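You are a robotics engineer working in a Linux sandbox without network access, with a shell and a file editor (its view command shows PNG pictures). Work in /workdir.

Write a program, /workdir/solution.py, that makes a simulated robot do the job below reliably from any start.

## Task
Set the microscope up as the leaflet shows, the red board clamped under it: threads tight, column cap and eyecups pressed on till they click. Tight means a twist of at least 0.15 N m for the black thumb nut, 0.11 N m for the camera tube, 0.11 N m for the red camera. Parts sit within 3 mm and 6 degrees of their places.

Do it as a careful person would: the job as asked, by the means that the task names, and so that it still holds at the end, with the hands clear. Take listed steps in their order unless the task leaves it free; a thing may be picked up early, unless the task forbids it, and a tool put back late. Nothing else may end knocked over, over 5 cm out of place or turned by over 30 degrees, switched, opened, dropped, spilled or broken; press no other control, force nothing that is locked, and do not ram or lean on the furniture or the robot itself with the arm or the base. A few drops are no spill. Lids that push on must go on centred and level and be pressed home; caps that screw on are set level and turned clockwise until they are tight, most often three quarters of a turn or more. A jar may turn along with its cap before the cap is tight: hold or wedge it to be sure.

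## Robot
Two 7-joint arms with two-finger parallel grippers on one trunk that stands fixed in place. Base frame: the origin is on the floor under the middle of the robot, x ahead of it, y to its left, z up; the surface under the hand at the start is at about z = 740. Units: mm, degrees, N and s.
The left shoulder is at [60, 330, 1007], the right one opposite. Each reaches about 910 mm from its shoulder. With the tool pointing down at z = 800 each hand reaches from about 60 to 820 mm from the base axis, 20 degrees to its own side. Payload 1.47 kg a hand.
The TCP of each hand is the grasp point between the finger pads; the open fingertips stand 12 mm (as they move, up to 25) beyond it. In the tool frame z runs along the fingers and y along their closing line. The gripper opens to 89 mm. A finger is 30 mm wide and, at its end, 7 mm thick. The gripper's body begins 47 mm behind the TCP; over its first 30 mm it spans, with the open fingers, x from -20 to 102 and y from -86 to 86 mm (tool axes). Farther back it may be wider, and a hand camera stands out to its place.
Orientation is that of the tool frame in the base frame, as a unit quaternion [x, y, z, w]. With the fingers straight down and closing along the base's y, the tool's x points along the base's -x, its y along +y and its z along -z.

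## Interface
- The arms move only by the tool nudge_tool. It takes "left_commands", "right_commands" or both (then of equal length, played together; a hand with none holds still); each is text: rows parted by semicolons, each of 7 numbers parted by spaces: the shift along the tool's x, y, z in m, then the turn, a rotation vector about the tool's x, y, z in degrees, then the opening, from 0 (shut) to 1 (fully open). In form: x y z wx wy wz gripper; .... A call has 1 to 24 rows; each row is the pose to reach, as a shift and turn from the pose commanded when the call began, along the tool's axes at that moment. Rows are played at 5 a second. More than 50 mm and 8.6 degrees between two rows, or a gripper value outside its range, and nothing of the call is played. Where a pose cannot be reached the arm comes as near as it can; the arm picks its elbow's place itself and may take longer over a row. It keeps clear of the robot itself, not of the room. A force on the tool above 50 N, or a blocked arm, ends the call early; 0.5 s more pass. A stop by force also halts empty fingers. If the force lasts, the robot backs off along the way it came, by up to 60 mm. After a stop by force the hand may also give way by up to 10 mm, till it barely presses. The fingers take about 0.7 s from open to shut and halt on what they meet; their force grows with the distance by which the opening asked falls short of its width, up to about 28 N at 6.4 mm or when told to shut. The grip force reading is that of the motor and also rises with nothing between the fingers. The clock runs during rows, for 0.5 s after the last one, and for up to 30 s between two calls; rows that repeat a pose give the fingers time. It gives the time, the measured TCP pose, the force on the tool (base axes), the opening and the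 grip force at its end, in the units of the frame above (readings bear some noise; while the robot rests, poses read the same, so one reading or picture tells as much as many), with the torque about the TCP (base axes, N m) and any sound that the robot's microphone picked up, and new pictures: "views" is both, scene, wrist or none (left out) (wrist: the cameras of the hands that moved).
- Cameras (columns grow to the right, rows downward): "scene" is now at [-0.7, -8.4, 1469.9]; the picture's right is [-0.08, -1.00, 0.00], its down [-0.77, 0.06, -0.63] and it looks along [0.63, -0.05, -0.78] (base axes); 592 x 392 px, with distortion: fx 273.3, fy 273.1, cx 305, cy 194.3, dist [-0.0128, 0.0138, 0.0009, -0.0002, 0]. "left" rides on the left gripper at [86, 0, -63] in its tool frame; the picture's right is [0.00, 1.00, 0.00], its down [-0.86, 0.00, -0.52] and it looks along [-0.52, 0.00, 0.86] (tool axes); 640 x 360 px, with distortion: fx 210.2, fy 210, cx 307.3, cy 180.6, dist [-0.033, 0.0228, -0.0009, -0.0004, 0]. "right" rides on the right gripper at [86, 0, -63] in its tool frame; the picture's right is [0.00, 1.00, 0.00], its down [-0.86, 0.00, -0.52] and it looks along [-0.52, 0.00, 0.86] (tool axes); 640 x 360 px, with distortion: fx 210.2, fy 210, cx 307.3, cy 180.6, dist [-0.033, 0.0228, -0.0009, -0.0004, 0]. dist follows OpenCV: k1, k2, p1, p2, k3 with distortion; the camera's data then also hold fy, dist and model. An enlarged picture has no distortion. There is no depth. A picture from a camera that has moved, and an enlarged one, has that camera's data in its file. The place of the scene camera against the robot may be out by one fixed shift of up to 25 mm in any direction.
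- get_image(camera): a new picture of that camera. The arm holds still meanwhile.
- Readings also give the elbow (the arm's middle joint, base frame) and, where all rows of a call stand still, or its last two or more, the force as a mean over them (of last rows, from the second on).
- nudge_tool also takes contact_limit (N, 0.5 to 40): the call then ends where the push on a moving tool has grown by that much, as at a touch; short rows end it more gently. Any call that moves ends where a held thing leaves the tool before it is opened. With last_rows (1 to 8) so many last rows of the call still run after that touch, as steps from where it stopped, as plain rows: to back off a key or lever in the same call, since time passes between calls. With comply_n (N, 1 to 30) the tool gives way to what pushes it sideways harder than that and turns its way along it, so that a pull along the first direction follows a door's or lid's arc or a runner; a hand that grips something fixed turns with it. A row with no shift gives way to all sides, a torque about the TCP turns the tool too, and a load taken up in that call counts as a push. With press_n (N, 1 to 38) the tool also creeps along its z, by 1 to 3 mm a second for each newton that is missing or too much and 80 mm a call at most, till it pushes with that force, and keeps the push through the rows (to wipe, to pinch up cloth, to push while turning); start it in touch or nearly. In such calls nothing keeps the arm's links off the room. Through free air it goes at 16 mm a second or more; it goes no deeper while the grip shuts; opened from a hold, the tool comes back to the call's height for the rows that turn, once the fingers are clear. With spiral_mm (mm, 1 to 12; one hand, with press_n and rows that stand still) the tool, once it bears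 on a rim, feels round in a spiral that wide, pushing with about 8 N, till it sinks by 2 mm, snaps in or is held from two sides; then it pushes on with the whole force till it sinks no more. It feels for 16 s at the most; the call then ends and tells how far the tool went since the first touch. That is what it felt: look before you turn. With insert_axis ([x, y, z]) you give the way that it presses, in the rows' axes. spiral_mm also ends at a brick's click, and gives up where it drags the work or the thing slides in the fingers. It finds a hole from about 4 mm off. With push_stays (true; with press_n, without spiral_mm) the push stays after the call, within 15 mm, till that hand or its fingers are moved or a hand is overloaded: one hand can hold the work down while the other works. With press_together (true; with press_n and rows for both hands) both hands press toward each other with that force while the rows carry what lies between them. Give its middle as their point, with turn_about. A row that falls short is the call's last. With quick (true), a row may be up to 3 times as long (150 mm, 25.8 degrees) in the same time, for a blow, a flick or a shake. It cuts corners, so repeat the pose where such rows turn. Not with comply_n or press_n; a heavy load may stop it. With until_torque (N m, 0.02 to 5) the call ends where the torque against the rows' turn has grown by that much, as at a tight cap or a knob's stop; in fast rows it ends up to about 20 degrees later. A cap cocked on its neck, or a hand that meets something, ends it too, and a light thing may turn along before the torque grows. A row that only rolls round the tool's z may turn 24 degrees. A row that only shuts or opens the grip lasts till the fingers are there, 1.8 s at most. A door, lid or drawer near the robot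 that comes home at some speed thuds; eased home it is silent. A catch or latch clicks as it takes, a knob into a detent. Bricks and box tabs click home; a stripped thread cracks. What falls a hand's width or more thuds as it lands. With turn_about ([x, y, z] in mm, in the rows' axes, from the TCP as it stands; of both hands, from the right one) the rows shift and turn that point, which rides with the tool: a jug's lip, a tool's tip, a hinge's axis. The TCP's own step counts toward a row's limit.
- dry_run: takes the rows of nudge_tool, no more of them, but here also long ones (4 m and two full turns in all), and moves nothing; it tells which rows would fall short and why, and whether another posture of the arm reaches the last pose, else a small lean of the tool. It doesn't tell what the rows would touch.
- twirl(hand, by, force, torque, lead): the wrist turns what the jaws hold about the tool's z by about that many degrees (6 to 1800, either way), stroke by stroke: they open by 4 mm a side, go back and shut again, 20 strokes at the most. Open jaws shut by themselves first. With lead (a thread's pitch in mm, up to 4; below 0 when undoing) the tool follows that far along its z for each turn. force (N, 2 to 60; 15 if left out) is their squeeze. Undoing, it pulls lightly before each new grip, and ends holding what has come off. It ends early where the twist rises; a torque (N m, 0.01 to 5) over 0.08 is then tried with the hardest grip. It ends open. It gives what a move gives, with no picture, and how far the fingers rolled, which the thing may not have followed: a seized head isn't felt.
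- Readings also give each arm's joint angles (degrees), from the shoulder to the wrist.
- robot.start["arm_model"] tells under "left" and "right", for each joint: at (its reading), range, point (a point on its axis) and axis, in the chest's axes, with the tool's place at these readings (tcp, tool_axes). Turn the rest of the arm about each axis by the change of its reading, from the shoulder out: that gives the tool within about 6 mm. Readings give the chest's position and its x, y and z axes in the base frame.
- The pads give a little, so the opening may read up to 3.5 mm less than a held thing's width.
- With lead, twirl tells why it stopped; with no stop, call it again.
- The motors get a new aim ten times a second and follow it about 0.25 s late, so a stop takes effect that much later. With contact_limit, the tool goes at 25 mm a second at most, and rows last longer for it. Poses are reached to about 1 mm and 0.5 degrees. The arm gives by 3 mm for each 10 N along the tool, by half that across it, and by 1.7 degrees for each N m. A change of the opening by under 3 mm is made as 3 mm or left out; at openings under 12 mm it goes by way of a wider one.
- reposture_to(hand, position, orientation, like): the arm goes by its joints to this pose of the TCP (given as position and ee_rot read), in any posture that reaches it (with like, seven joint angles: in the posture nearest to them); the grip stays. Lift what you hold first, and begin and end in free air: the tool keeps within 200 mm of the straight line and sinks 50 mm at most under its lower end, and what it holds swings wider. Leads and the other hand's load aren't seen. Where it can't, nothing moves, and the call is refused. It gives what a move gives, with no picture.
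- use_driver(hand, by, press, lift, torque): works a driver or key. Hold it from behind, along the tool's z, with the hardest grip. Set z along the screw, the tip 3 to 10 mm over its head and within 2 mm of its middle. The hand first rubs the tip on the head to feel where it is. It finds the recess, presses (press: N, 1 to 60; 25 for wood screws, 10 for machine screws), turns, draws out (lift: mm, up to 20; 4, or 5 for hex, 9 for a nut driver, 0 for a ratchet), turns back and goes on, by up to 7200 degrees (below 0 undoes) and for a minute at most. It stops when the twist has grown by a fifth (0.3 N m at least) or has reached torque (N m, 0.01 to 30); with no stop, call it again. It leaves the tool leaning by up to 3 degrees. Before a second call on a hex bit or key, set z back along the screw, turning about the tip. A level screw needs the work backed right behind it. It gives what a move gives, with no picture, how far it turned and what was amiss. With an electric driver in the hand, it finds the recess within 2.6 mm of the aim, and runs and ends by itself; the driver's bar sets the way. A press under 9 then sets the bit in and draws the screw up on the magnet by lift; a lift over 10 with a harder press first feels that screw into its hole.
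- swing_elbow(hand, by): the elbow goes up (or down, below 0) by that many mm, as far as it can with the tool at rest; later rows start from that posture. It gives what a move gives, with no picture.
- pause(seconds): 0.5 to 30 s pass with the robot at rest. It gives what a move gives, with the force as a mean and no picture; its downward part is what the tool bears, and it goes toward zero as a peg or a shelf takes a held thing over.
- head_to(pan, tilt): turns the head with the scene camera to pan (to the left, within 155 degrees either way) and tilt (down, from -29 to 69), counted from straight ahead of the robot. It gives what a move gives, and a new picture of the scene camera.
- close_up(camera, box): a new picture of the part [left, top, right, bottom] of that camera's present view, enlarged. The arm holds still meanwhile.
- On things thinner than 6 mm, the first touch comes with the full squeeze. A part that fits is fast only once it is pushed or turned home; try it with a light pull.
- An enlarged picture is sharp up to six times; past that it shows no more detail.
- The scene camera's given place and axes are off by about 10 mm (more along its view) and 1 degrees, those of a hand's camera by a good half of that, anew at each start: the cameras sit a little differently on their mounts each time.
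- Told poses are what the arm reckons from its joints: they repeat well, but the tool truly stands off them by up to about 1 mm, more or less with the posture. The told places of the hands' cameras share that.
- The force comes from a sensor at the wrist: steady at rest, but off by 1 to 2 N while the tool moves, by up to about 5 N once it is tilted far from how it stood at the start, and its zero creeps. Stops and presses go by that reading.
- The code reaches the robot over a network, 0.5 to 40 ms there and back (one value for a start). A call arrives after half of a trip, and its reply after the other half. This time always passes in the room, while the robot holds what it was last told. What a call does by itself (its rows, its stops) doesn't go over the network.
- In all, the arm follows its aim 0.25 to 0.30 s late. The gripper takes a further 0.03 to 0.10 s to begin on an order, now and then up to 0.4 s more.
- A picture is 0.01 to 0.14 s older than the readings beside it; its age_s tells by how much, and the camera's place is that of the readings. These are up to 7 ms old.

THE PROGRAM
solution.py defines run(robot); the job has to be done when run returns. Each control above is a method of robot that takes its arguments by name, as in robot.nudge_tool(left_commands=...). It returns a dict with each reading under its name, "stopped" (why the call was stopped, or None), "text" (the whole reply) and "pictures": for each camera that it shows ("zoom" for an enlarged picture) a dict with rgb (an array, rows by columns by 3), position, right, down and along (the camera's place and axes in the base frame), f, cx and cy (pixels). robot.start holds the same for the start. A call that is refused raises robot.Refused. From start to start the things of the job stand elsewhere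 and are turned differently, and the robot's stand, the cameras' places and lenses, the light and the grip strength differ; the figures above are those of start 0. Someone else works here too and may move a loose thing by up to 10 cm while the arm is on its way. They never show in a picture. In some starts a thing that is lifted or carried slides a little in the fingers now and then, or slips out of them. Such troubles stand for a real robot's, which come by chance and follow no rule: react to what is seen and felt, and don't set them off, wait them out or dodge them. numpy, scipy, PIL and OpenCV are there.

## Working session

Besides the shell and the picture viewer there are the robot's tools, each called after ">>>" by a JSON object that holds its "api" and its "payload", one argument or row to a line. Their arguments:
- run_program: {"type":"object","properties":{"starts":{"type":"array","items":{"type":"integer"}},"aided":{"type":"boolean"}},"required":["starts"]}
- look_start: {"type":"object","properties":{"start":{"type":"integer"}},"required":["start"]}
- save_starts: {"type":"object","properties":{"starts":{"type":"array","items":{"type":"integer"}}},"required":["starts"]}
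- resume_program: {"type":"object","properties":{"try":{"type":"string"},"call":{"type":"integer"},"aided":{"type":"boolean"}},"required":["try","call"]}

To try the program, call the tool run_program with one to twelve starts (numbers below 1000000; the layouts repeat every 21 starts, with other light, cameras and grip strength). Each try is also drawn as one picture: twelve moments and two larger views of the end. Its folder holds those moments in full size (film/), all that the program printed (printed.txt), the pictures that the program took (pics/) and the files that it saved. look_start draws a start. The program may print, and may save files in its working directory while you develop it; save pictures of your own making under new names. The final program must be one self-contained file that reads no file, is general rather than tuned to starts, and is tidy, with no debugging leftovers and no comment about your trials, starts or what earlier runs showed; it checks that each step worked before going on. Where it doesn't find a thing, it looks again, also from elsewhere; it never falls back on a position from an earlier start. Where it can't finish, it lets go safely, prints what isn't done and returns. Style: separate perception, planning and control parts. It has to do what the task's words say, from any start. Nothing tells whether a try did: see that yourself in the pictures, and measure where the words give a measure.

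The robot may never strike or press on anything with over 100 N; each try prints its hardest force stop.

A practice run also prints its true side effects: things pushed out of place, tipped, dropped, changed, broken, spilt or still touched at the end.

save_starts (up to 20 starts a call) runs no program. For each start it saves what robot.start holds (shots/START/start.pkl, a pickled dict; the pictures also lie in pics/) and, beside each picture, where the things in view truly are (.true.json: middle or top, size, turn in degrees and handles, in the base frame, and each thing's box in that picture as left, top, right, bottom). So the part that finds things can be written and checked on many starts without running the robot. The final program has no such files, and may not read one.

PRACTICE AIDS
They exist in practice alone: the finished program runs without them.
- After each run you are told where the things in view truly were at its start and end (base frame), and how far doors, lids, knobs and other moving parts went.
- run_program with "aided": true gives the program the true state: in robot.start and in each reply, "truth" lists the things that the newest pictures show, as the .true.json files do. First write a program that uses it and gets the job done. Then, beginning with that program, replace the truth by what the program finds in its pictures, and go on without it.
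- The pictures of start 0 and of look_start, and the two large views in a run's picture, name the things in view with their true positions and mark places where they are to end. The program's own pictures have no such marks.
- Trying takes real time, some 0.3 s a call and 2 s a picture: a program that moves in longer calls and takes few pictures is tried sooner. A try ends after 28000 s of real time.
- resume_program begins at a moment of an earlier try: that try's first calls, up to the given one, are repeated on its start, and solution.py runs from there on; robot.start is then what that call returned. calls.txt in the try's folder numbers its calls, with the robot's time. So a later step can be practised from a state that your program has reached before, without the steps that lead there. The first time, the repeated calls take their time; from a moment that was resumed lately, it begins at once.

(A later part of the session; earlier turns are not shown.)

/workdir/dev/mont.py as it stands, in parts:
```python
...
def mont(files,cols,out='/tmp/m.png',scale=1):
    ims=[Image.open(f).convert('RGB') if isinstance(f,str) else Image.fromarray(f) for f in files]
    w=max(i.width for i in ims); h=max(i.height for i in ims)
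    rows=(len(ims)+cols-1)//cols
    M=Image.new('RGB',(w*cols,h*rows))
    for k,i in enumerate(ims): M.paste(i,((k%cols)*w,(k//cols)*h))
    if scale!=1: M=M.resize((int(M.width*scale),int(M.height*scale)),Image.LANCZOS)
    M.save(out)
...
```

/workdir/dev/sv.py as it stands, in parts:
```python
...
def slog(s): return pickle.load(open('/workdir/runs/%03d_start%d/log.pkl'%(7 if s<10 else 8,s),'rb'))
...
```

```bash
cd /workdir; cat src/40_search.py
```

```text
# =====================================================================================
# Perception: finding things by their paints
# =====================================================================================

# For each paint: its ranges of brightness, blueness and redness, measured from the table's colour.
PAINTS = {
    'table': ((-0.60, 0.60), (-0.10, 0.08), (-0.15, 0.15)),
    'dark': ((-9.00, -0.58), (-0.15, 0.60), (-0.25, 0.30)),
    'gloss': ((-9.00, -0.33), (0.20, 0.50), (-0.25, 0.30)),
    'pale': ((-0.65, 1.00), (0.06, 0.28), (-0.15, 0.20)),
    'metal': ((-0.80, 1.00), (-0.10, 0.40), (-0.15, 0.20)),
    'grey': ((-0.70, 0.30), (0.25, 0.45), (-0.10, 0.20)),
    'glass': ((-0.90, 0.30), (0.36, 0.90), (-0.10, 0.25)),
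    'red': ((-1.60, 0.40), (-1.50, 0.10), (0.35, 9.00)),
    'blue': ((-1.60, 0.50), (0.70, 9.00), (-0.50, 0.50)),
    'print': ((-9.00, 1.00), (0.07, 0.30), (-0.15, 0.20))}
PAINT_BLUR = (0.2, 0.06, 0.1)


def tones(rgb, table_colour):
    red, green, blue = np.moveaxis(np.log(rgb / table_colour + 0.05), -1, 0)
    brightness = (red + green + blue) / 3
    return np.array([brightness, blue - red - 0.1 * brightness.clip(min=-0.3), red + blue - 2 * green], np.float32)


def table_colour_of(views):
    """The commonest colour of the table's level in the middle of the robot's reach."""
    grid = np.array(list(product(range(430, 830, 10), range(-500, 500, 10), [TABLE])))
    colours = []
    for view in views:
        pixels = view.project(grid)
        columns, rows = pixels[view.holds(pixels)].astype(int).T
        colours.append(cv2.blur(view.rgb, (5, 5))[rows, columns])
    colours = np.vstack(colours).astype(float)
    warmth = np.log((colours[:, 0] + 5) / (colours[:, 2] + 5))
    bright = colours.mean(axis=1) > 0.75 * np.percentile(colours.mean(axis=1), 60)
    near = np.abs(warmth - np.percentile(warmth[bright], 75)) < 0.06
    return np.median(colours[bright & near], axis=0)


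class Evidence:
    """How well each paint fits each pixel of a view, and how well what has been found explains it."""

    SHRINK = 2

    def __init__(self, view, table_colour, outline=None):
        self.view = view
        small = cv2.resize(view.rgb, tuple(view.size // self.SHRINK), interpolation=cv2.INTER_AREA)
        self.tones = tones(cv2.GaussianBlur(small.astype(np.float32), (0, 0), 0.5), table_colour)
        self.tones[0] -= self.usual(0, self.match('table'), 40)
        self.fits = np.array([self.match(paint) for paint in PAINTS])
        self.explained, self.tray = np.maximum(self.backdrop('table'), 0.3), self.backdrop('grey')
        self.fit('metal')[:] *= 0.85 - 0.3 * self.explained
        self.fit('dark')[:] = np.maximum(self.fit('dark'), 0.9 * self.fit('gloss'))
        self.depth = np.full(self.explained.shape, np.inf, np.float32)
        self.depth[[0, -1]] = self.depth[:, [0, -1]] = 0
        if outline is not None:
            self.explained[~self.patch(outline)] = 1.0
        for body in view.cover:
            self.explain(body)

    def match(self, paint):
        return np.prod([np.clip(np.minimum(tone - low, high - tone) / blur + 0.5, 0, 1)
                        for tone, (low, high), blur in zip(self.tones, PAINTS[paint], PAINT_BLUR)], axis=0)

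    def usual(self, index, weight, reach):
        """The weighted mean of one tone round each pixel."""
        def smooth(image):
            return cv2.blur(cv2.blur(image, (reach, reach)), (reach, reach))
        mean = np.sum(weight * self.tones[index]) / (weight.sum() + 100)
        return (smooth(weight * self.tones[index]) + 0.02 * mean) / (smooth(weight) + 0.02)

    def backdrop(self, paint):
        """How much each pixel looks like the even surface of this paint round it, or like a shadow on it."""
        brighter, bluer = (self.tones[index] - self.usual(index, self.fit(paint), 30) for index in (0, 1))
        misfit = (brighter / np.where(brighter > 0, 0.25, 0.4)) ** 2 + (bluer / 0.08) ** 2
        return np.exp(-misfit ** 2) * self.fit(paint)

    def fit(self, paint):
        return self.fits[list(PAINTS).index(paint)]

    def patch(self, points):
        """The pixels inside the convex hull of the points."""
        mask = np.zeros(self.explained.shape, np.uint8)
        pixels = (self.view.project(points) + 0.5) / self.SHRINK - 0.5
        hull = cv2.convexHull(np.round(pixels.clip(-2e4, 2e4) * 4).astype(np.int32))
        return cv2.fillConvexPoly(mask, hull, 1, shift=2) > 0

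    def explain(self, body):
        """Enters a body that has been found, so that nothing else is seen in it or behind it."""
        for solid in body.shape.solids:
            corners = carry(body.frame, solid.corners())
            depths = carry(inverse(self.view.frame), corners)[:, 2]
            if depths.max() < 10:
                continue
            inside = self.patch(corners)
            around = cv2.dilate(inside.astype(np.uint8), np.ones((5, 5), np.uint8)) > 0
            fit = {'print': 1.0, 'grey': self.tray}.get(solid.paint, self.fit(solid.paint))
            self.explained[around] = np.maximum(self.explained, fit)[around]
            if not solid.bore or solid.high - solid.low > 2 * solid.bore:
                self.depth[inside] = np.minimum(self.depth[inside], depths.max())

    def gains(self, probe, frames):
        """Area (mm2) by which the probe at each frame explains more of the view, and its area in view."""
        gain, area = np.zeros((2, len(frames)))
        view, (height, width) = self.view, self.explained.shape
        into = inverse(view.frame)
        centres = frames[:, :3, :3] @ probe.centre + frames[:, :3, 3]
        depths = carry(into, centres)[:, 2]
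        border = -0.7 * probe.radius * view.focal / np.maximum(depths, 1)[:, None]
        shown = np.flatnonzero(view.holds(view.project(centres), border) & (depths > 20))
        lens = np.array([[view.focal, 0, view.middle[0] + 0.5], [0, view.focal, view.middle[1] + 0.5], [0, 0, 1]])
        lens[:2] /= self.SHRINK
        for chunk in np.array_split(shown, len(shown) * len(probe.paints) // 100000 + 1):
            column, row, depth = ((lens @ into[:3] @ frames[chunk]).astype(np.float32) @ probe.points).swapaxes(0, 1)
            depth = np.maximum(depth, 1)
            pixel = ((row / depth).clip(0, height - 1).astype(np.int32) * width
                     + (column / depth).clip(0, width - 1).astype(np.int32))
            sight = np.einsum('nij,ni->nj', frames[chunk, :3, :3], view.eye - centres[chunk])
            weight, front = probe.weights[(sight @ Probe.SIGHTS.T).argmax(axis=1)], self.depth.take(pixel)
            better = self.fits.take(pixel + probe.paints * (height * width)) - self.explained.take(pixel)
            gain[chunk] = np.sum(weight * better * (depth < front), axis=1)
            area[chunk] = np.sum(weight * (front > 0), axis=1)
        return gain, area


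class Probe:
    """A sample of a shape's surface, with the area that each point shows toward each side."""

    SIGHTS = unit([(np.cos(2.4 * k) * np.sqrt(1 - z * z), np.sin(2.4 * k) * np.sqrt(1 - z * z), z)
                   for k, z in enumerate(np.linspace(-0.99, 0.99, 120))])

    def __init__(self, shape, count):
        points, normals, paints = shape.skin
        names, totals = np.unique(paints, return_counts=True)
        quotas = np.minimum(np.ceil(count * np.sqrt(totals) / np.sqrt(totals).sum()), totals).astype(int)
        chosen = np.concatenate([self.spread(np.flatnonzero(paints == name), points + 3 * normals, quota)
                                 for name, quota in zip(names, quotas)])
        points, normals = points[chosen], normals[chosen]
        areas = np.repeat(totals / quotas, quotas) * shape.spacing ** 2
        facing = (self.SIGHTS @ normals.T).clip(min=0)
        for sight, row in zip(self.SIGHTS, facing):
            row[row > 0] *= ~shape.hides((points + 0.5 * normals)[row > 0], shape.centre + 1e4 * sight)
        self.weights = (facing * areas).astype(np.float32)
        self.points = np.c_[points, np.ones(len(points))].T.astype(np.float32)
        self.paints = np.array([list(PAINTS).index(paint) for paint in paints[chosen]], np.int32)
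        self.centre, self.radius = shape.centre, shape.radius

    @staticmethod
    def spread(indices, points, count):
        """Some of the indices whose points lie far apart."""
        chosen, distance = [], np.full(len(indices), np.inf)
        for _ in range(count):
            chosen.append(indices[distance.argmax()])
            distance = np.minimum(distance, np.linalg.norm(points[indices] - points[chosen[-1]], axis=1))
        return chosen

    def score(self, frames, evidence):
        """For each frame: the area newly explained in a typical view, and its share of the area shown."""
        gain, area = np.sum([item.gains(self, frames) for item in evidence], axis=0)
        whole = self.weights.sum(axis=1).mean()
        share = gain / (area + 0.7 * whole)
        return share * whole, share


probe_of = lru_cache(maxsize=None)(Probe)


def climb(shape, frame, evidence, spread, axes=np.eye(3), settle=None, points=400):
    """The frame, searched round the given one within the spread, at which the shape explains most pixels."""
    probe, chance = probe_of(shape, points), np.random.default_rng(0)
    middle, scatter = np.zeros(6), np.diag(np.array(spread, float))
    evidence = [item for item in evidence if item.gains(probe, frame[None])[1][0] > 0]
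    for _ in range(10):
        steps = chance.normal(size=(80, len(scatter))) @ scatter
        twists = middle + steps * (np.arange(80) > 0)[:, None]
        frames = np.tile(frame, (len(twists), 1, 1))
        frames[:, :3, :3] = Rotation.from_rotvec(twists[:, 3:] @ axes.T, degrees=True).as_matrix() @ frame[:3, :3]
        centres = carry(frame, shape.centre) + twists[:, :3] @ axes.T
        frames[:, :3, 3] = centres - frames[:, :3, :3] @ shape.centre
        if settle:
            lowest = (frames[:, 2, :3] @ shape.hull.T).min(axis=1) + frames[:, 2, 3]
            frames[:, 2, 3] += lowest.clip(*settle) - lowest
        pixels = np.zeros(len(frames))
        for item in evidence:
            pixels += item.gains(probe, frames)[0] / item.view.pixel_size(centres) ** 2
        best = np.argsort(-pixels)[:12]
        scatter = np.vstack([0.5 * np.linalg.qr(scatter, mode='r'), (twists[best] - middle) / 4])
        middle = twists[best[:6]].mean(axis=0)
    return frames[best[0]]


def sweep(kind, rest, evidence, outline, count):
    """A few distinct places inside the outline at which a thing of this kind may lie in this attitude."""
    def scatter(yaws, spots):
        frames = np.array([turn(Z, yaw) @ rest for yaw in yaws]).repeat(len(spots), axis=0)
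        frames[:, :3, 3] += np.tile(spots, (len(yaws), 1))
        return frames

    step = np.clip(kind.shape.radius / 7, 4, 14)
    low, high = outline.min(axis=0), outline.max(axis=0)
    spots = np.array(list(product(*(np.arange(low[k], high[k], step) for k in (0, 1)), np.add(TABLE, kind.perches))))
    span = 360 / kind.symmetry if abs(rest[2, 2]) > 0.99 else 360
    yaws = np.arange(0, span, 12 if span > 15 else 15) if kind.loose else np.arange(-30, 31, 6)
    rough = probe_of(kind.shape, 40).score(scatter(yaws[::5], spots), evidence)[0]
    rough = np.where(rough == 0, -np.inf, rough).reshape(-1, len(spots)).max(axis=0)
    frames = scatter(yaws, spots[np.argsort(-rough)[:250]])
    scores = probe_of(kind.shape, 200).score(frames, evidence)[0]
    centres = frames[:, :3, :3] @ kind.shape.centre + frames[:, :3, 3]
    turns = np.array(kind.turns)[:, :3, :3]
    chosen = []
    while len(chosen) < count and scores.max() > -np.inf:
        best = scores.argmax()
        chosen.append(frames[best])
        alike = np.einsum('nij,kij->nk', frames[:, :3, :3], frames[best, :3, :3] @ turns).max(axis=1) > 2.4
        scores[alike & (np.linalg.norm(centres - centres[best], axis=1) < 5 * step)] = -np.inf
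    return chosen


@dataclass
class Guess:
    thing: Thing
    gain: float = 0.0
    share: float = 0.0
    support: float = 0.0

    def weigh(self, evidence):
        (self.gain,), (self.share,) = probe_of(self.thing.shape, 400).score(self.thing.frame[None], evidence)
        return self

    @property
    def odds(self):
        return 1 - 0.2 * min(self.thing.kind.oddness(self.thing.frame) / 30, 1)

    @property
    def merit(self):
        return self.gain * max(self.support - 0.1, 0.01) * self.odds


def views_of(body, evidence, most=4):
    """The views that show the body largest and nearest to their middle."""
    def worth(view):
        off = np.abs(view.project(body.centre) / view.size - 0.5).max()
        return (1.2 - off) / view.pixel_size(body.centre)
    views = [item.view for item in evidence if item.gains(probe_of(body.shape, 50), body.frame[None])[1][0] > 0]
    return sorted(views, key=worth, reverse=True)[:most]


def best_guess(kind, evidence, outline, others, anyhow):
    """The place that suits a thing of this kind best, by its paints and then by its edges."""
    if kind.loose:
        spreads, settle, slack = [(3, 3, 3, 0, 0, 7), (3, 3, 3, 14, 14, 7)], (TABLE, TABLE + 15), (3, 3, 2, 4, 4, 8)
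    else:
        spreads, settle, slack = [(9, 9, 0, 0, 0, 4)], (TABLE + kind.shape.hull[:, 2].min(),) * 2, (8, 8, .5, .1, .1, 4)
    guesses = []
    for usual in (True, False)[:1 + anyhow]:
        rests = [rest for rest in kind.rests if (kind.oddness(rest) < 5) == usual]
        climbed = [Guess(Thing(kind, climb(kind.shape, frame, evidence, spread, settle=settle))).weigh(evidence)
                   for rest in rests for frame in sweep(kind, rest, evidence, outline, 4 if usual else 1)
                   for spread in spreads]
        climbed.sort(key=lambda guess: -guess.gain * guess.odds)
        guesses += [guess for guess in climbed[:6] if guess.gain >= 0.5 * climbed[0].gain] or climbed[:1]
    for guess in guesses:
        sightings = [(guess.thing, view) for view in views_of(guess.thing, evidence)]
        guess.support = fit_edges(sightings, [FreeBody([guess.thing], slack)], others, COARSE_TO_FINE[kind.loose:])
        guess.weigh(evidence)
    return max(guesses, key=lambda guess: guess.merit)


def find_things(kinds, evidence, outline, known=(), anyhow=False):
    """Finds one thing for each of the kinds where it can, those that explain most first."""
    wanted, found = list(kinds), []
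    guesses = {kind: best_guess(kind, evidence, outline, known, anyhow) for kind in dict.fromkeys(wanted)}
    while wanted:
        kind = max(wanted, key=lambda kind: guesses[kind].merit)
        guess, promised = guesses[kind], guesses[kind].gain
        if guess.weigh(evidence).gain < promised - 0.25 * abs(promised):
            guesses[kind] = best_guess(kind, evidence, outline, [*known, *(item.thing for item in found)], anyhow)
            continue
        wanted.remove(kind)
        if guess.share > 0.05:
            found.append(replace(guess))
            for item in evidence:
                item.explain(guess.thing)
    return found


def table_outline(evidence):
    """Points all round the part of the table that the views show."""
    xs, ys = np.arange(250, 1200, 5.0), np.arange(-1000, 1000, 5.0)
    grid = np.stack(np.broadcast_arrays(xs[:, None], ys, TABLE), axis=-1)
    seen = np.zeros(grid.shape[:2], np.uint8)
    for item in evidence:
        pixels = (item.view.project(grid) / item.SHRINK).astype(np.float32)
        seen |= cv2.remap(item.fit('table'), pixels, None, cv2.INTER_NEAREST) > 0.8
    seen = cv2.morphologyEx(seen, cv2.MORPH_OPEN, np.ones((5, 5), np.uint8))
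    _, labels = cv2.connectedComponents(cv2.morphologyEx(seen, cv2.MORPH_CLOSE, np.ones((3, 3), np.uint8)))
    top = grid[labels == np.bincount(labels[seen > 0]).argmax()]
    return top[ConvexHull(top[:, :2]).vertices]


def calibrate_mount(views, width, table_colour):
    """Sets the mount of the views so that the fingers appear where they are; gives the share of edges that agree."""
    mount, told = views[0].mount, views[0].told
    fingers = Body(Shape(finger_solids(width), 2.0), told @ inverse(HAND_CAMERA))
    shifts = np.array(list(product(np.arange(-13, 13.5), np.arange(-13, 13.5), np.arange(-20, 21, 1.5))), np.float32)
    mount[:], contrast = pose(), np.zeros(len(shifts))
    for view in views:
        dark = cv2.GaussianBlur(Evidence(view, table_colour).fit('dark'), (0, 0), 1.5)
        _, points, _, outward, _ = visible_edges(fingers, view)
        points, outward = carry(fingers.frame, points), outward @ fingers.frame[:3, :3].T
        free = ~fingers.hides(view.eye + 3 * (points + 0.6 * outward - view.eye), view.eye)
        for side in SIDES:
            local = carry(inverse(told), (points - 0.8 * side * outward)[free]).astype(np.float32) - shifts[:, None]
            pixels = (view.middle + view.focal * local[..., :2] / local[..., 2:]) / Evidence.SHRINK
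            contrast += side * cv2.remap(dark, pixels.astype(np.float32), None, cv2.INTER_LINEAR,
                                         borderMode=cv2.BORDER_REPLICATE).sum(axis=1)
    tries = []
    for depth, first in product((0, -1.5, 1.5, -3, 3), (0, 1)):
        level = np.flatnonzero(shifts[:, 2] == np.clip(shifts[contrast.argmax(), 2] + depth, -20, 19))
        mount[:] = pose(shifts[level[contrast[level].argmax()]])
        stages = ((2.0, 0.8), (1.2, 0.4), (0.8, 0.2), (0.6, 0.1))[first:]
        tries.append((fit_edges([(fingers, view) for view in views], [FreeMount(mount)], (), stages), mount.copy()))
    support, mount[:] = max(tries, key=lambda item: item[0])
    return support
```

```bash
cd /workdir; cat dev/lib.py dev/d1.py dev/sv.py dev/tr.py; cat dev/xcore.py dev/mk.sh
```

```text
import glob,sys,pickle,time,json
sys.path.insert(0,'/workdir/dev')
def load_src(ns,upto='99'):
    for f in sorted(glob.glob('/workdir/src/*.py')):
        if f.split('/')[-1][:2]<=upto: exec(compile(open(f).read(),f,'exec'),ns)
load_src(globals())
from mont import mont
np.set_printoptions(precision=2,suppress=True,linewidth=170)
def log(n): return pickle.load(open(glob.glob('/workdir/runs/%03d_*/log.pkl'%n)[0],'rb'))
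def overlay(view,bodies,k=1,crop=None,others=(),flip=True,gain=1.0):
    im=cv2.resize((255*(view.rgb/255.)**(1/gain)).astype(np.uint8),None,fx=k,fy=k,interpolation=cv2.INTER_CUBIC); al=[]
    for b in bodies:
        i,l,t,_,_=visible_edges(b,view,[o for o in list(bodies)+list(others) if o is not b])
        if not len(l): continue
        P=carry(b.frame,l); uv=view.project(P); al.append(uv)
        d=t@b.frame[:3,:3].T*b.shape.spacing*.2
        for a,c in zip(view.project(P-d),view.project(P+d)):
            cv2.line(im,tuple(np.round(((a+.5)*k-.5)*16).astype(int).tolist()),tuple(np.round(((c+.5)*k-.5)*16).astype(int).tolist()),(0,255,0),1,cv2.LINE_AA,4)
    if crop and al:
        uv=np.vstack(al); c=(uv.min(0)+uv.max(0))/2*k; h=max((uv.max(0)-uv.min(0)).max()*k/2*1.12,20)
        s=crop/2/h; im=cv2.warpAffine(im,np.array([[s,0,crop/2-s*c[0]],[0,s,crop/2-s*c[1]]]),(crop,crop),flags=cv2.INTER_AREA if s<1 else cv2.INTER_LINEAR)
    return im[::-1,::-1].copy() if flip else im
from sv import *
from tr import truth
M=pickle.load(open('MF.pkl','rb')); C=pickle.load(open('CF.pkl','rb'))
TN={'holder':'blue board holder','board':'red logic board','clamp':'toe clamp','sleeve':'height sleeve','zoom':'zoom body','eyepiece':'eyepiece','lamp':'spot lamp','nut':'black thumb nut','cap':'column cap','eyecup':'rubber eyecup','head':'binocular head','arm':'focus arm'}
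LOOSE='holder board clamp clamp nut nut sleeve arm cap zoom head eyepiece eyepiece eyecup eyecup tube camera lamp lamp'.split()
def detect(s):
    ps=[p for p in slog(s) if p['tag']=='survey']; vs=[View(p,M[s,p['cam']]) for p in ps]
    out=table_outline([Evidence(v,C[s,p['cam']]) for v,p in zip(vs,ps)])
    ev=[Evidence(v,C[s,p['cam']],out) for v,p in zip(vs,ps)]
    F=find_things([k for k in KINDS.values() if not k.loose],ev,out)
    fs=[]
    for cam in('left','right'):
        fv=[View(p,M[s,cam]) for p in slog(s) if p['tag']=='finger' and p['cam']==cam]; b=Body(Shape(finger_solids(88.75),2.),fv[0].told@inverse(HAND_CAMERA)); fs+=[(b,v) for v in fv]
    T=[f.thing for f in F if f.thing.kind.name!='leaflet']
    q=fit_edges(fs+[(t,v) for t in T for v in views_of(t,ev,12)],[FreeMount(M[s,c]) for c in('left','right')]+[FreeBody([t],(8,8,.5,.1,.1,3)) for t in T],stages=COARSE_TO_FINE+COARSE_TO_FINE[-1:])
    print('q%.2f'%q,twist_of(M[s,'left']),twist_of(M[s,'right'])) if len(sys.argv)==2 else 0
    ev=[Evidence(v,C[s,p['cam']],out) for v,p in zip(vs,ps)]
    for e in ev:
        for f in F: e.explain(f.thing)
    G=find_things([KINDS[n] for n in LOOSE],ev,out,[f.thing for f in F])
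    return vs,F,G
def report(s,F,G,full=False):
    T=truth(s); o=[]
    for g in F+G:
        n=g.thing.kind.name; c=g.thing.centre; tilt=angle_between(g.thing.frame[:3,2],Z)
        ts=sorted([t for t in T if t['name']==TN.get(n)],key=lambda t:np.linalg.norm(c-t['centre']))
        e=np.linalg.norm(c-ts[0]['centre']) if ts else 0; dt=abs(tilt-ts[0]['tilt']) if ts else (abs(tilt-90) if n=='tube' else tilt)
        if n in('eyecup','eyepiece') and e>30 and len(ts)<2: e=0; dt=tilt
        if full or e>(12 if n in('arm','head') else 6) or dt>8 or g.share<.2 or g.support<.33: o.append('%s(%d,%d,%d) e%.0f t%.0f/%s s%.2f q%.2f'%(n,*c,e,tilt,ts[0]['tilt'] if ts else '-',g.share,g.support))
    print(s,len(F),len(G),'; '.join(o),flush=True)
if __name__=='__main__':
    for s in map(int,sys.argv[1:]):
        t=time.time(); vs,F,G=detect(s); report(s,F,G,len(sys.argv)==2); print('  %.0fs'%(time.time()-t),end=' ')
        pickle.dump([(g.thing.kind.name,g.thing.frame) for g in F+G],open('/workdir/dev/det/%d.pkl'%s,'wb'))
        if len(sys.argv)==2:
            print({k.name:[int(angle_between(r[:3,2],Z)) for r in k.rests] for k in KINDS.values()})
            mont([overlay(vs[i],[g.thing for g in F+G]) for i in [5,4,3,0,1,2,9,10,11,8,7,6]],3,scale=.8)
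from lib import *
def slog(s): return pickle.load(open('/workdir/runs/%03d_start%d/log.pkl'%(7 if s<10 else 8,s),'rb'))
if __name__=='__main__':
    L=slog(int(sys.argv[1]))
    S=[p['rgb'][::-1,::-1] for p in L if p['tag']=='survey']
    # order: far row left->right, near row
    o=[5,4,3,9,10,11,0,1,2,8,7,6]
    mont([S[i] for i in [5,4,3,0,1,2,9,10,11,8,7,6]],3)
import json,glob
def truth(s):
    out={}
    for f in glob.glob('/workdir/shots/%d/pics/*.true.json'%s):
        for t in json.load(open(f))['things']: out[t['name'],tuple(t['centre'])]=t
    return list(out.values())
if __name__=='__main__':
    from collections import Counter
    print([len(truth(s)) for s in range(20)]); print(Counter(t['name'] for s in range(20) for t in truth(s)))
    for s in range(20): print(s,[(t['name'][-6:],t['tilt'],t['centre'][2]) for t in truth(s) if t['tilt']>0])
import numpy as np, pickle, time
from scipy.spatial.transform import Rotation as Rot
def pose(p,R=np.eye(3)):
    T=np.eye(4); T[:3,:3]=R; T[:3,3]=p; return T
def inv(T):
    return pose(-T[:3,:3].T@T[:3,3],T[:3,:3].T)
def rot(axis,deg):
    a={'x':[1,0,0],'y':[0,1,0],'z':[0,0,1]}[axis] if isinstance(axis,str) else axis
    a=np.array(a,float); return Rot.from_rotvec(a/np.linalg.norm(a)*np.radians(deg)).as_matrix()
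DOWN=np.diag([-1.,1,-1])
CAM=pose([86,0,-63],np.array([[0,1,0],[-0.8567,0,-0.5157],[-0.5157,0,0.8567]]).T)
def down(p,yaw=0,pitch=0):
    return pose(p,rot('z',yaw)@rot('y',-pitch)@DOWN)
def look_pose(target,dist,yaw,elev):
    "tool pose whose camera looks at target from dist, heading yaw, elev deg below horizontal"
    R=rot('z',yaw)@rot('y',elev-58.95)@DOWN
    al=R@CAM[:3,2]
    c=np.array(target)-dist*al
    return pose(c-R@CAM[:3,3],R)
class X:
    def __init__(s,robot):
        s.r=robot; s.last=robot.start; s.g={'left':1.,'right':1.}; s.log=[]
    def T(s,h):
        return pose(s.last[h+'_position'],Rot.from_quat(s.last[h+'_ee_rot']).as_matrix())
    def call(s,name,**k):
        r=getattr(s.r,name)(**k)
        if 'left_position' in r: s.last=r
        return r
    def move(s,h,T,g=None,step=45,astep=8,hold=0,**k):
        if g is not None: s.g[h]=g
        while True:
            D=inv(s.T(h))@T; t=D[:3,3]; w=Rot.from_matrix(D[:3,:3]).as_rotvec(degrees=True)
            n=int(max(1,np.ceil(np.linalg.norm(t)/step),np.ceil(np.linalg.norm(w)/astep)))
            m=min(n,24-hold)
            fr=[i/n for i in range(1,m+1)]+[m/n]*hold
            rows=';'.join(' '.join('%.5f'%v for v in [*(t*f/1000),*(w*f),s.g[h]]) for f in fr)
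            r=s.call('nudge_tool',**{h+'_commands':rows},**k)
            if m==n or r['stopped']: break
        E=inv(s.T(h))@T
        e=np.linalg.norm(E[:3,3]); a=np.degrees(Rot.from_matrix(E[:3,:3]).magnitude())
        if r['stopped'] or e>3 or a>2: print('move',h,np.round(T[:3,3]),'err %.1f %.1f'%(e,a),r['stopped'])
        return r
    def pic(s,cam,box=None,tag=''):
        r=s.call('get_image',camera=cam) if box is None else s.call('close_up',camera=cam,box=[int(round(b)) for b in box])
        p=dict(list(r['pictures'].values())[0]); p['cam']=cam; p['tag']=tag; p['box']=box
        p['state']={k:v for k,v in s.last.items() if k not in('pictures','text')}
        s.log.append(p); return p
    def save(s,name='log.pkl'):
        pickle.dump(s.log,open(name,'wb'))
    def zoom(s,h,z,c=(307,180),tag=''):
        w,hh=320/z,180/z
        return s.pic(h,[c[0]-w,c[1]-hh,c[0]+w,c[1]+hh],tag)
    def park(s):
        s.move('left',down([280,470,1050])); s.move('right',down([280,-470,1050]))
def rodr(a,t):
    K=np.array([[0,-a[2],a[1]],[a[2],0,-a[0]],[-a[1],a[0],0]])
    return np.eye(3)+np.sin(t)*K+(1-np.cos(t))*K@K
class Kin:
    def __init__(s,start,h):
        m=start['arm_model'][h]; s.q0=np.array(m['at']); s.lim=np.array(m['range'])
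        s.pt=np.array(m['point'])+np.array(start['chest position']); s.ax=np.array(m['axis']); s.ax/=np.linalg.norm(s.ax,axis=1)[:,None]
        s.T0=pose(np.array(m['tcp'])+np.array(start['chest position']),Rot.from_matrix(np.array(m['tool_axes']).T).as_matrix())
    def fk(s,q):
        R=np.eye(3); t=np.zeros(3); P=[];A=[]
        for i in range(7):
            P.append(R@s.pt[i]+t); A.append(R@s.ax[i])
            Ri=rodr(s.ax[i],np.radians(q[i]-s.q0[i])); t=t+R@(s.pt[i]-Ri@s.pt[i]); R=R@Ri
        return pose(t,R)@s.T0,np.array(P),np.array(A)
    def ik(s,T,q,it=60,free7=True):
        q=np.array(q,float); lo,hi=s.lim[:,0]+4,s.lim[:,1]-4
        if free7: lo=lo.copy();hi=hi.copy();lo[6]=-1e3;hi[6]=1e3
        for k in range(it):
            F,P,A=s.fk(q)
            e=np.r_[T[:3,3]-F[:3,3],200*Rot.from_matrix(T[:3,:3]@F[:3,:3].T).as_rotvec()]
            if np.linalg.norm(e)<.3: return q
            J=np.vstack([np.cross(A,F[:3,3]-P).T,200*A.T])
            d=J.T@np.linalg.solve(J@J.T+100*np.eye(6),e); d*=min(1,.3/np.abs(d).max())
            q=np.clip(q+np.degrees(d),lo,hi)
        return None
def goto(x,h,T,**k):
    K=Kin(x.r.start,h); q=np.array(x.last[h+'_joint angles'])
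    q2=K.ik(T,q)
    if q2 is None: print('no ik',h,np.round(T[:3,3])); return False
    if abs(q2[6])>172 or np.degrees(Rot.from_matrix((inv(x.T(h))@T)[:3,:3]).magnitude())>120:
        q2[6]=(q2[6]+180)%360-180
        try:
            x.call('reposture_to',hand=h,position=[float(v) for v in T[:3,3]],orientation=[float(v) for v in Rot.from_matrix(T[:3,:3]).as_quat()],like=[float(v) for v in q2])
        except x.r.Refused as e:
            print('refused',e); return False
    x.move(h,T,**k); return True
def proj(p,P):
    d=np.atleast_2d(P)-p['position']; z=d@p['along']
    return np.c_[p['cx']+p['f']*(d@p['right'])/z,p['cy']+p['f']*(d@p['down'])/z]
def shoot(x,h,c,r,tag=''):
    "zoomed picture of a ball"
    C=x.T(h)@CAM; d=C[:3,:3].T@(np.array(c)-C[:3,3]); u=307+210*d[0]/d[2]; v=180+210*d[1]/d[2]
    z=np.clip(180/(210*r/d[2]),1.1,6)
    u=np.clip(u,320/z,640-320/z); v=np.clip(v,180/z,360-180/z)
    return x.zoom(h,z,(u,v),tag)
#!/bin/bash
cat /workdir/dev/xcore.py "$@" > /workdir/solution.py
```

```bash
cd /workdir; ls runs; ls runs/001*/ runs/001*/pics | head -40; ls start0/pics shots/0 shots/0/pics; cat shots/0/pics/000_scene.true.json | head -c 1800
```

```text
002_start1
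003_start1
004_start1
005_start1
006_start8
007_start0
007_start1
007_start2
007_start3
007_start4
007_start5
007_start6
007_start7
007_start8
007_start9
008_start10
008_start11
008_start12
008_start13
008_start14
008_start15
008_start16
008_start17
008_start18
008_start19
009_start1
010_start1
shots/0:
pics
start.pkl

shots/0/pics:
000_left.json
000_left.png
000_left.true.json
000_right.json
000_right.png
000_right.true.json
000_scene.json
000_scene.png
000_scene.true.json

start0/pics:
000_left.json
000_left.png
000_right.json
000_right.png
000_scene.json
000_scene.png
{"time_s": 0.0, "things": [{"name": "blue board holder", "centre": [656.0, -306.0, 757.0], "size": [128.0, 52.0, 35.0], "yaw": -91.0, "tilt": 0, "foot_top_z": [740.0, 775.0], "box": [347, 171, 386, 185]}, {"name": "red logic board", "centre": [552.0, -295.0, 755.0], "size": [62.0, 34.0, 4.0], "yaw": -90.0, "tilt": 0, "foot_top_z": [753.0, 757.0], "box": [361, 195, 380, 204]}, {"name": "toe clamp", "centre": [552.0, -375.0, 757.0], "size": [34.0, 16.0, 8.0], "yaw": -90.0, "tilt": 0, "foot_top_z": [753.0, 761.0], "box": [388, 194, 399, 200]}, {"name": "toe clamp", "centre": [552.0, -442.0, 757.0], "size": [34.0, 16.0, 8.0], "yaw": -90.0, "tilt": 0, "foot_top_z": [753.0, 761.0], "box": [408, 194, 419, 199]}, {"name": "height sleeve", "centre": [465.0, 262.0, 795.0], "size": [38.0, 38.0, 110.0], "yaw": 3.0, "tilt": 0, "foot_top_z": [740.0, 850.0], "box": [177, 208, 204, 242]}, {"name": "focus arm", "centre": [771.0, 369.0, 774.0], "size": [82.0, 160.0, 60.0], "yaw": 81.0, "tilt": 5, "foot_top_z": [738.0, 810.0], "box": [161, 153, 194, 183]}, {"name": "zoom body", "centre": [820.0, 143.0, 794.0], "size": [64.0, 78.0, 108.0], "yaw": -128.0, "tilt": 0, "foot_top_z": [740.0, 848.0], "box": [228, 129, 249, 160]},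 {"name": "binocular head", "centre": [458.0, 147.0, 785.0], "size": [98.0, 99.0, 90.0], "yaw": 8.0, "tilt": 35, "foot_top_z": [720.0, 850.0], "box": [213, 209, 250, 243]}, {"name": "eyepiece", "centre": [463.0, 372.0, 764.0], "size": [29.0, 29.0, 48.0], "yaw": 115.0, "tilt": 0, "foot_top_z": [740.0, 788.0], "box": [148, 227, 163, 242]}, {"name": "eyepiece", "centre": [453.0, -24.0, 764.0], "size": [29.0, 29.0, 48.0], "yaw": 3.0, "tilt": 0, "foot_top_z": [740.0, 788.0], "box": [285, 221, 296, 236]}, {"name": "spot lamp", "centre": [700.0, -414.0, 787.0], "size": [49.0, 2ls: cannot access 'runs/001*/': No such file or directory
ls: cannot access 'runs/001*/pics': No such file or directory
```

View /workdir/start0/pics/000_scene.png

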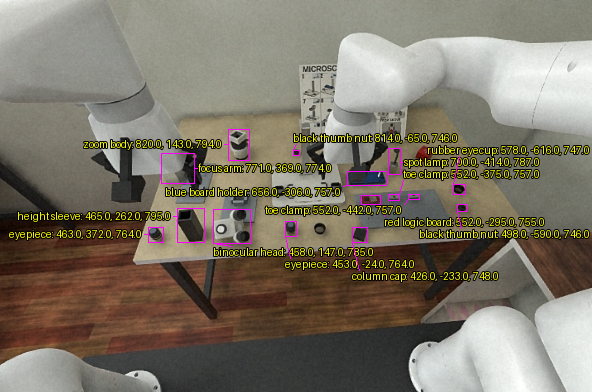

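```bash
cd /workdir/dev; export OMP_NUM_THREADS=1 OPENBLAS_NUM_THREADS=1; time python3 d1.py 0; ls ../pics ../runs/002_start1/pics ../runs/003_start1/pics | head -70
```

```text
q0.61 [-1.76  1.84 -0.96 -0.32  0.5   0.42] [ 4.07 -2.99 12.37  0.09 -0.09 -0.81]
0 5 19 leaflet(899,-301,888) e0 t0/- s0.41 q0.48; base(636,-91,849) e0 t0/- s0.53 q0.37; tray(515,-391,746) e0 t0/- s0.48 q0.49; rest(687,295,748) e0 t0/- s0.55 q0.55; nest(568,137,751) e0 t0/- s0.50 q0.52; arm(771,367,773) e2 t5/5 s0.46 q0.62; holder(656,-307,756) e2 t2/0 s0.53 q0.59; zoom(818,141,794) e2 t0/0 s0.42 q0.54; sleeve(465,260,794) e2 t0/0 s0.38 q0.65; head(457,145,785) e2 t35/35 s0.40 q0.43; camera(745,-553,760) e0 t1/- s0.42 q0.68; board(552,-296,754) e1 t1/0 s0.46 q0.85; cap(426,-234,748) e1 t2/0 s0.47 q0.52; eyepiece(463,371,763) e1 t2/0 s0.30 q0.51; eyecup(578,-618,746) e3 t2/0 s0.42 q0.48; eyecup(455,-114,746) e0 t1/0 s0.43 q0.61; eyepiece(452,-25,765) e2 t1/0 s0.28 q0.43; tube(795,-362,753) e0 t91/- s0.49 q0.58; lamp(700,-415,785) e2 t1/0 s0.26 q0.45; lamp(927,-88,787) e216 t9/0 s0.16 q0.24; clamp(552,-376,756) e1 t5/0 s0.23 q0.55; clamp(551,-443,758) e3 t4/0 s0.23 q0.52; nut(498,-592,745) e3 t2/0 s0.44 q0.55; nut(813,-67,746) e2 t2/0 s0.31 q0.63
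  43s {'base': [0], 'leaflet': [0], 'tray': [0], 'nest': [0], 'rest': [0], 'holder': [0, 89, 90, 136, 180], 'board': [0, 90, 90, 89, 180, 90], 'clamp': [0, 180, 89, 89], 'nut': [0, 180, 89], 'sleeve': [0, 180, 89], 'arm': [0, 89, 90, 118, 164, 96, 90, 118], 'cap': [0, 90, 180], 'zoom': [0, 112, 180, 65, 81, 81, 81, 81, 81, 81, 81, 81, 81], 'head': [0, 89, 89, 34, 40, 72, 50, 40, 161, 34, 50, 101, 150], 'eyepiece': [0, 89, 180], 'eyecup': [0, 79, 180], 'tube': [0, 89, 180], 'camera': [0, 90, 42, 180, 90], 'lamp': [0, 89, 145, 72, 90, 90]}
../pics:

../runs/002_start1/pics:
000_left.json
000_left.png
000_right.json
000_right.png
000_scene.json
000_scene.png

../runs/003_start1/pics:
000_left.json
000_left.png
000_right.json
000_right.png
000_scene.json
000_scene.png
001_zoom.json
001_zoom.png
002_left.json
002_left.png
002_right.json
002_right.png
002_scene.json
002_scene.png
003_zoom.json
003_zoom.png
004_zoom.json
004_zoom.png
005_zoom.json
005_zoom.png
006_zoom.json
006_zoom.png
real	0m45.164s
user	0m44.028s
sys	0m0.915s
```

View /tmp/m.png

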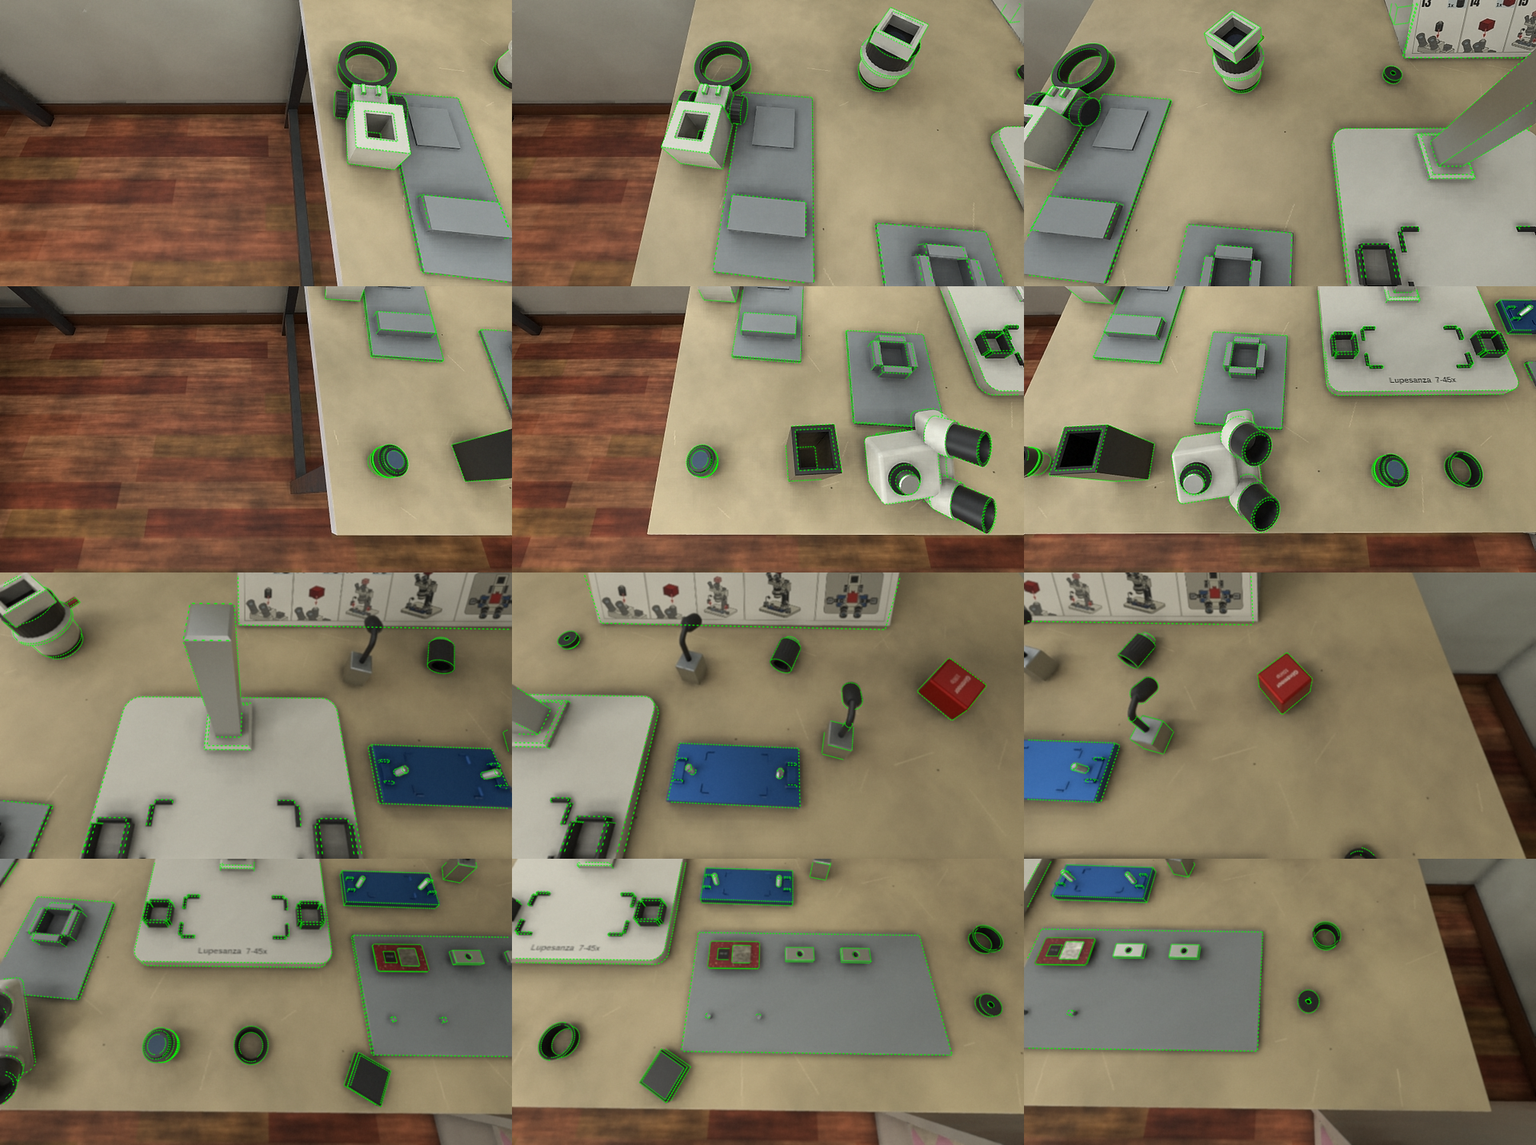

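```bash
cd /workdir/dev; cat > /tmp/a.py <<'E'
from sv import *
ims=[]
for s,idx in ((0,[4,3]),(2,[4,3]),(6,[4,3])):
    S=[p['rgb'][::-1,::-1] for p in slog(s) if p['tag']=='survey']
    ims+=[S[i][:260,300:] for i in idx]
mont(ims,3)
for s in (0,2,6): print([ (n,f[:3,3].round()) for n,f in pickle.load(open('det/%d.pkl'%s,'rb')) if n in('leaflet','lamp')])
print([p['tag'] for p in slog(0)])
E
PYTHONPATH=. python3 /tmp/a.py; cat mont.py; grep -n "dry" -A3 ../runs/009_start1/printed.txt ../runs/010_start1/printed.txt ../runs/002_start1/printed.txt| head -40
```

```text
import sys,numpy as np
from PIL import Image
def mont(files,cols,out='/tmp/m.png',scale=1):
    ims=[Image.open(f).convert('RGB') if isinstance(f,str) else Image.fromarray(f) for f in files]
    w=max(i.width for i in ims); h=max(i.height for i in ims)
    rows=(len(ims)+cols-1)//cols
    M=Image.new('RGB',(w*cols,h*rows))
    for k,i in enumerate(ims): M.paste(i,((k%cols)*w,(k//cols)*h))
    if scale!=1: M=M.resize((int(M.width*scale),int(M.height*scale)),Image.LANCZOS)
    M.save(out)
if __name__=='__main__':
    import glob
    d=sys.argv[1]; cols=int(sys.argv[2])
    fs=[]
    for n in sys.argv[3:]:
        fs+=sorted(glob.glob(f'/workdir/runs/{int(d):03d}_*/pics/{int(n):03d}_*.png'))
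    mont(fs,cols)Traceback (most recent call last):
  File "/tmp/a.py", line 1, in <module>
    from sv import *
  File "/workdir/dev/sv.py", line 1, in <module>
    from lib import *
  File "/workdir/dev/lib.py", line 6, in <module>
    load_src(globals())
    ~~~~~~~~^^^^^^^^^^^
  File "/workdir/dev/lib.py", line 5, in load_src
    if f.split('/')[-1][:2]<=upto: exec(compile(open(f).read(),f,'exec'),ns)
                                   ~~~~^^^^^^^^^^^^^^^^^^^^^^^^^^^^^^^^^^^^^
  File "/workdir/src/10_geometry.py", line 5, in <module>
    import cv2
ModuleNotFoundError: No module named 'cv2'
grep: ../runs/002_start1/printed.txt: No such file or directory
```

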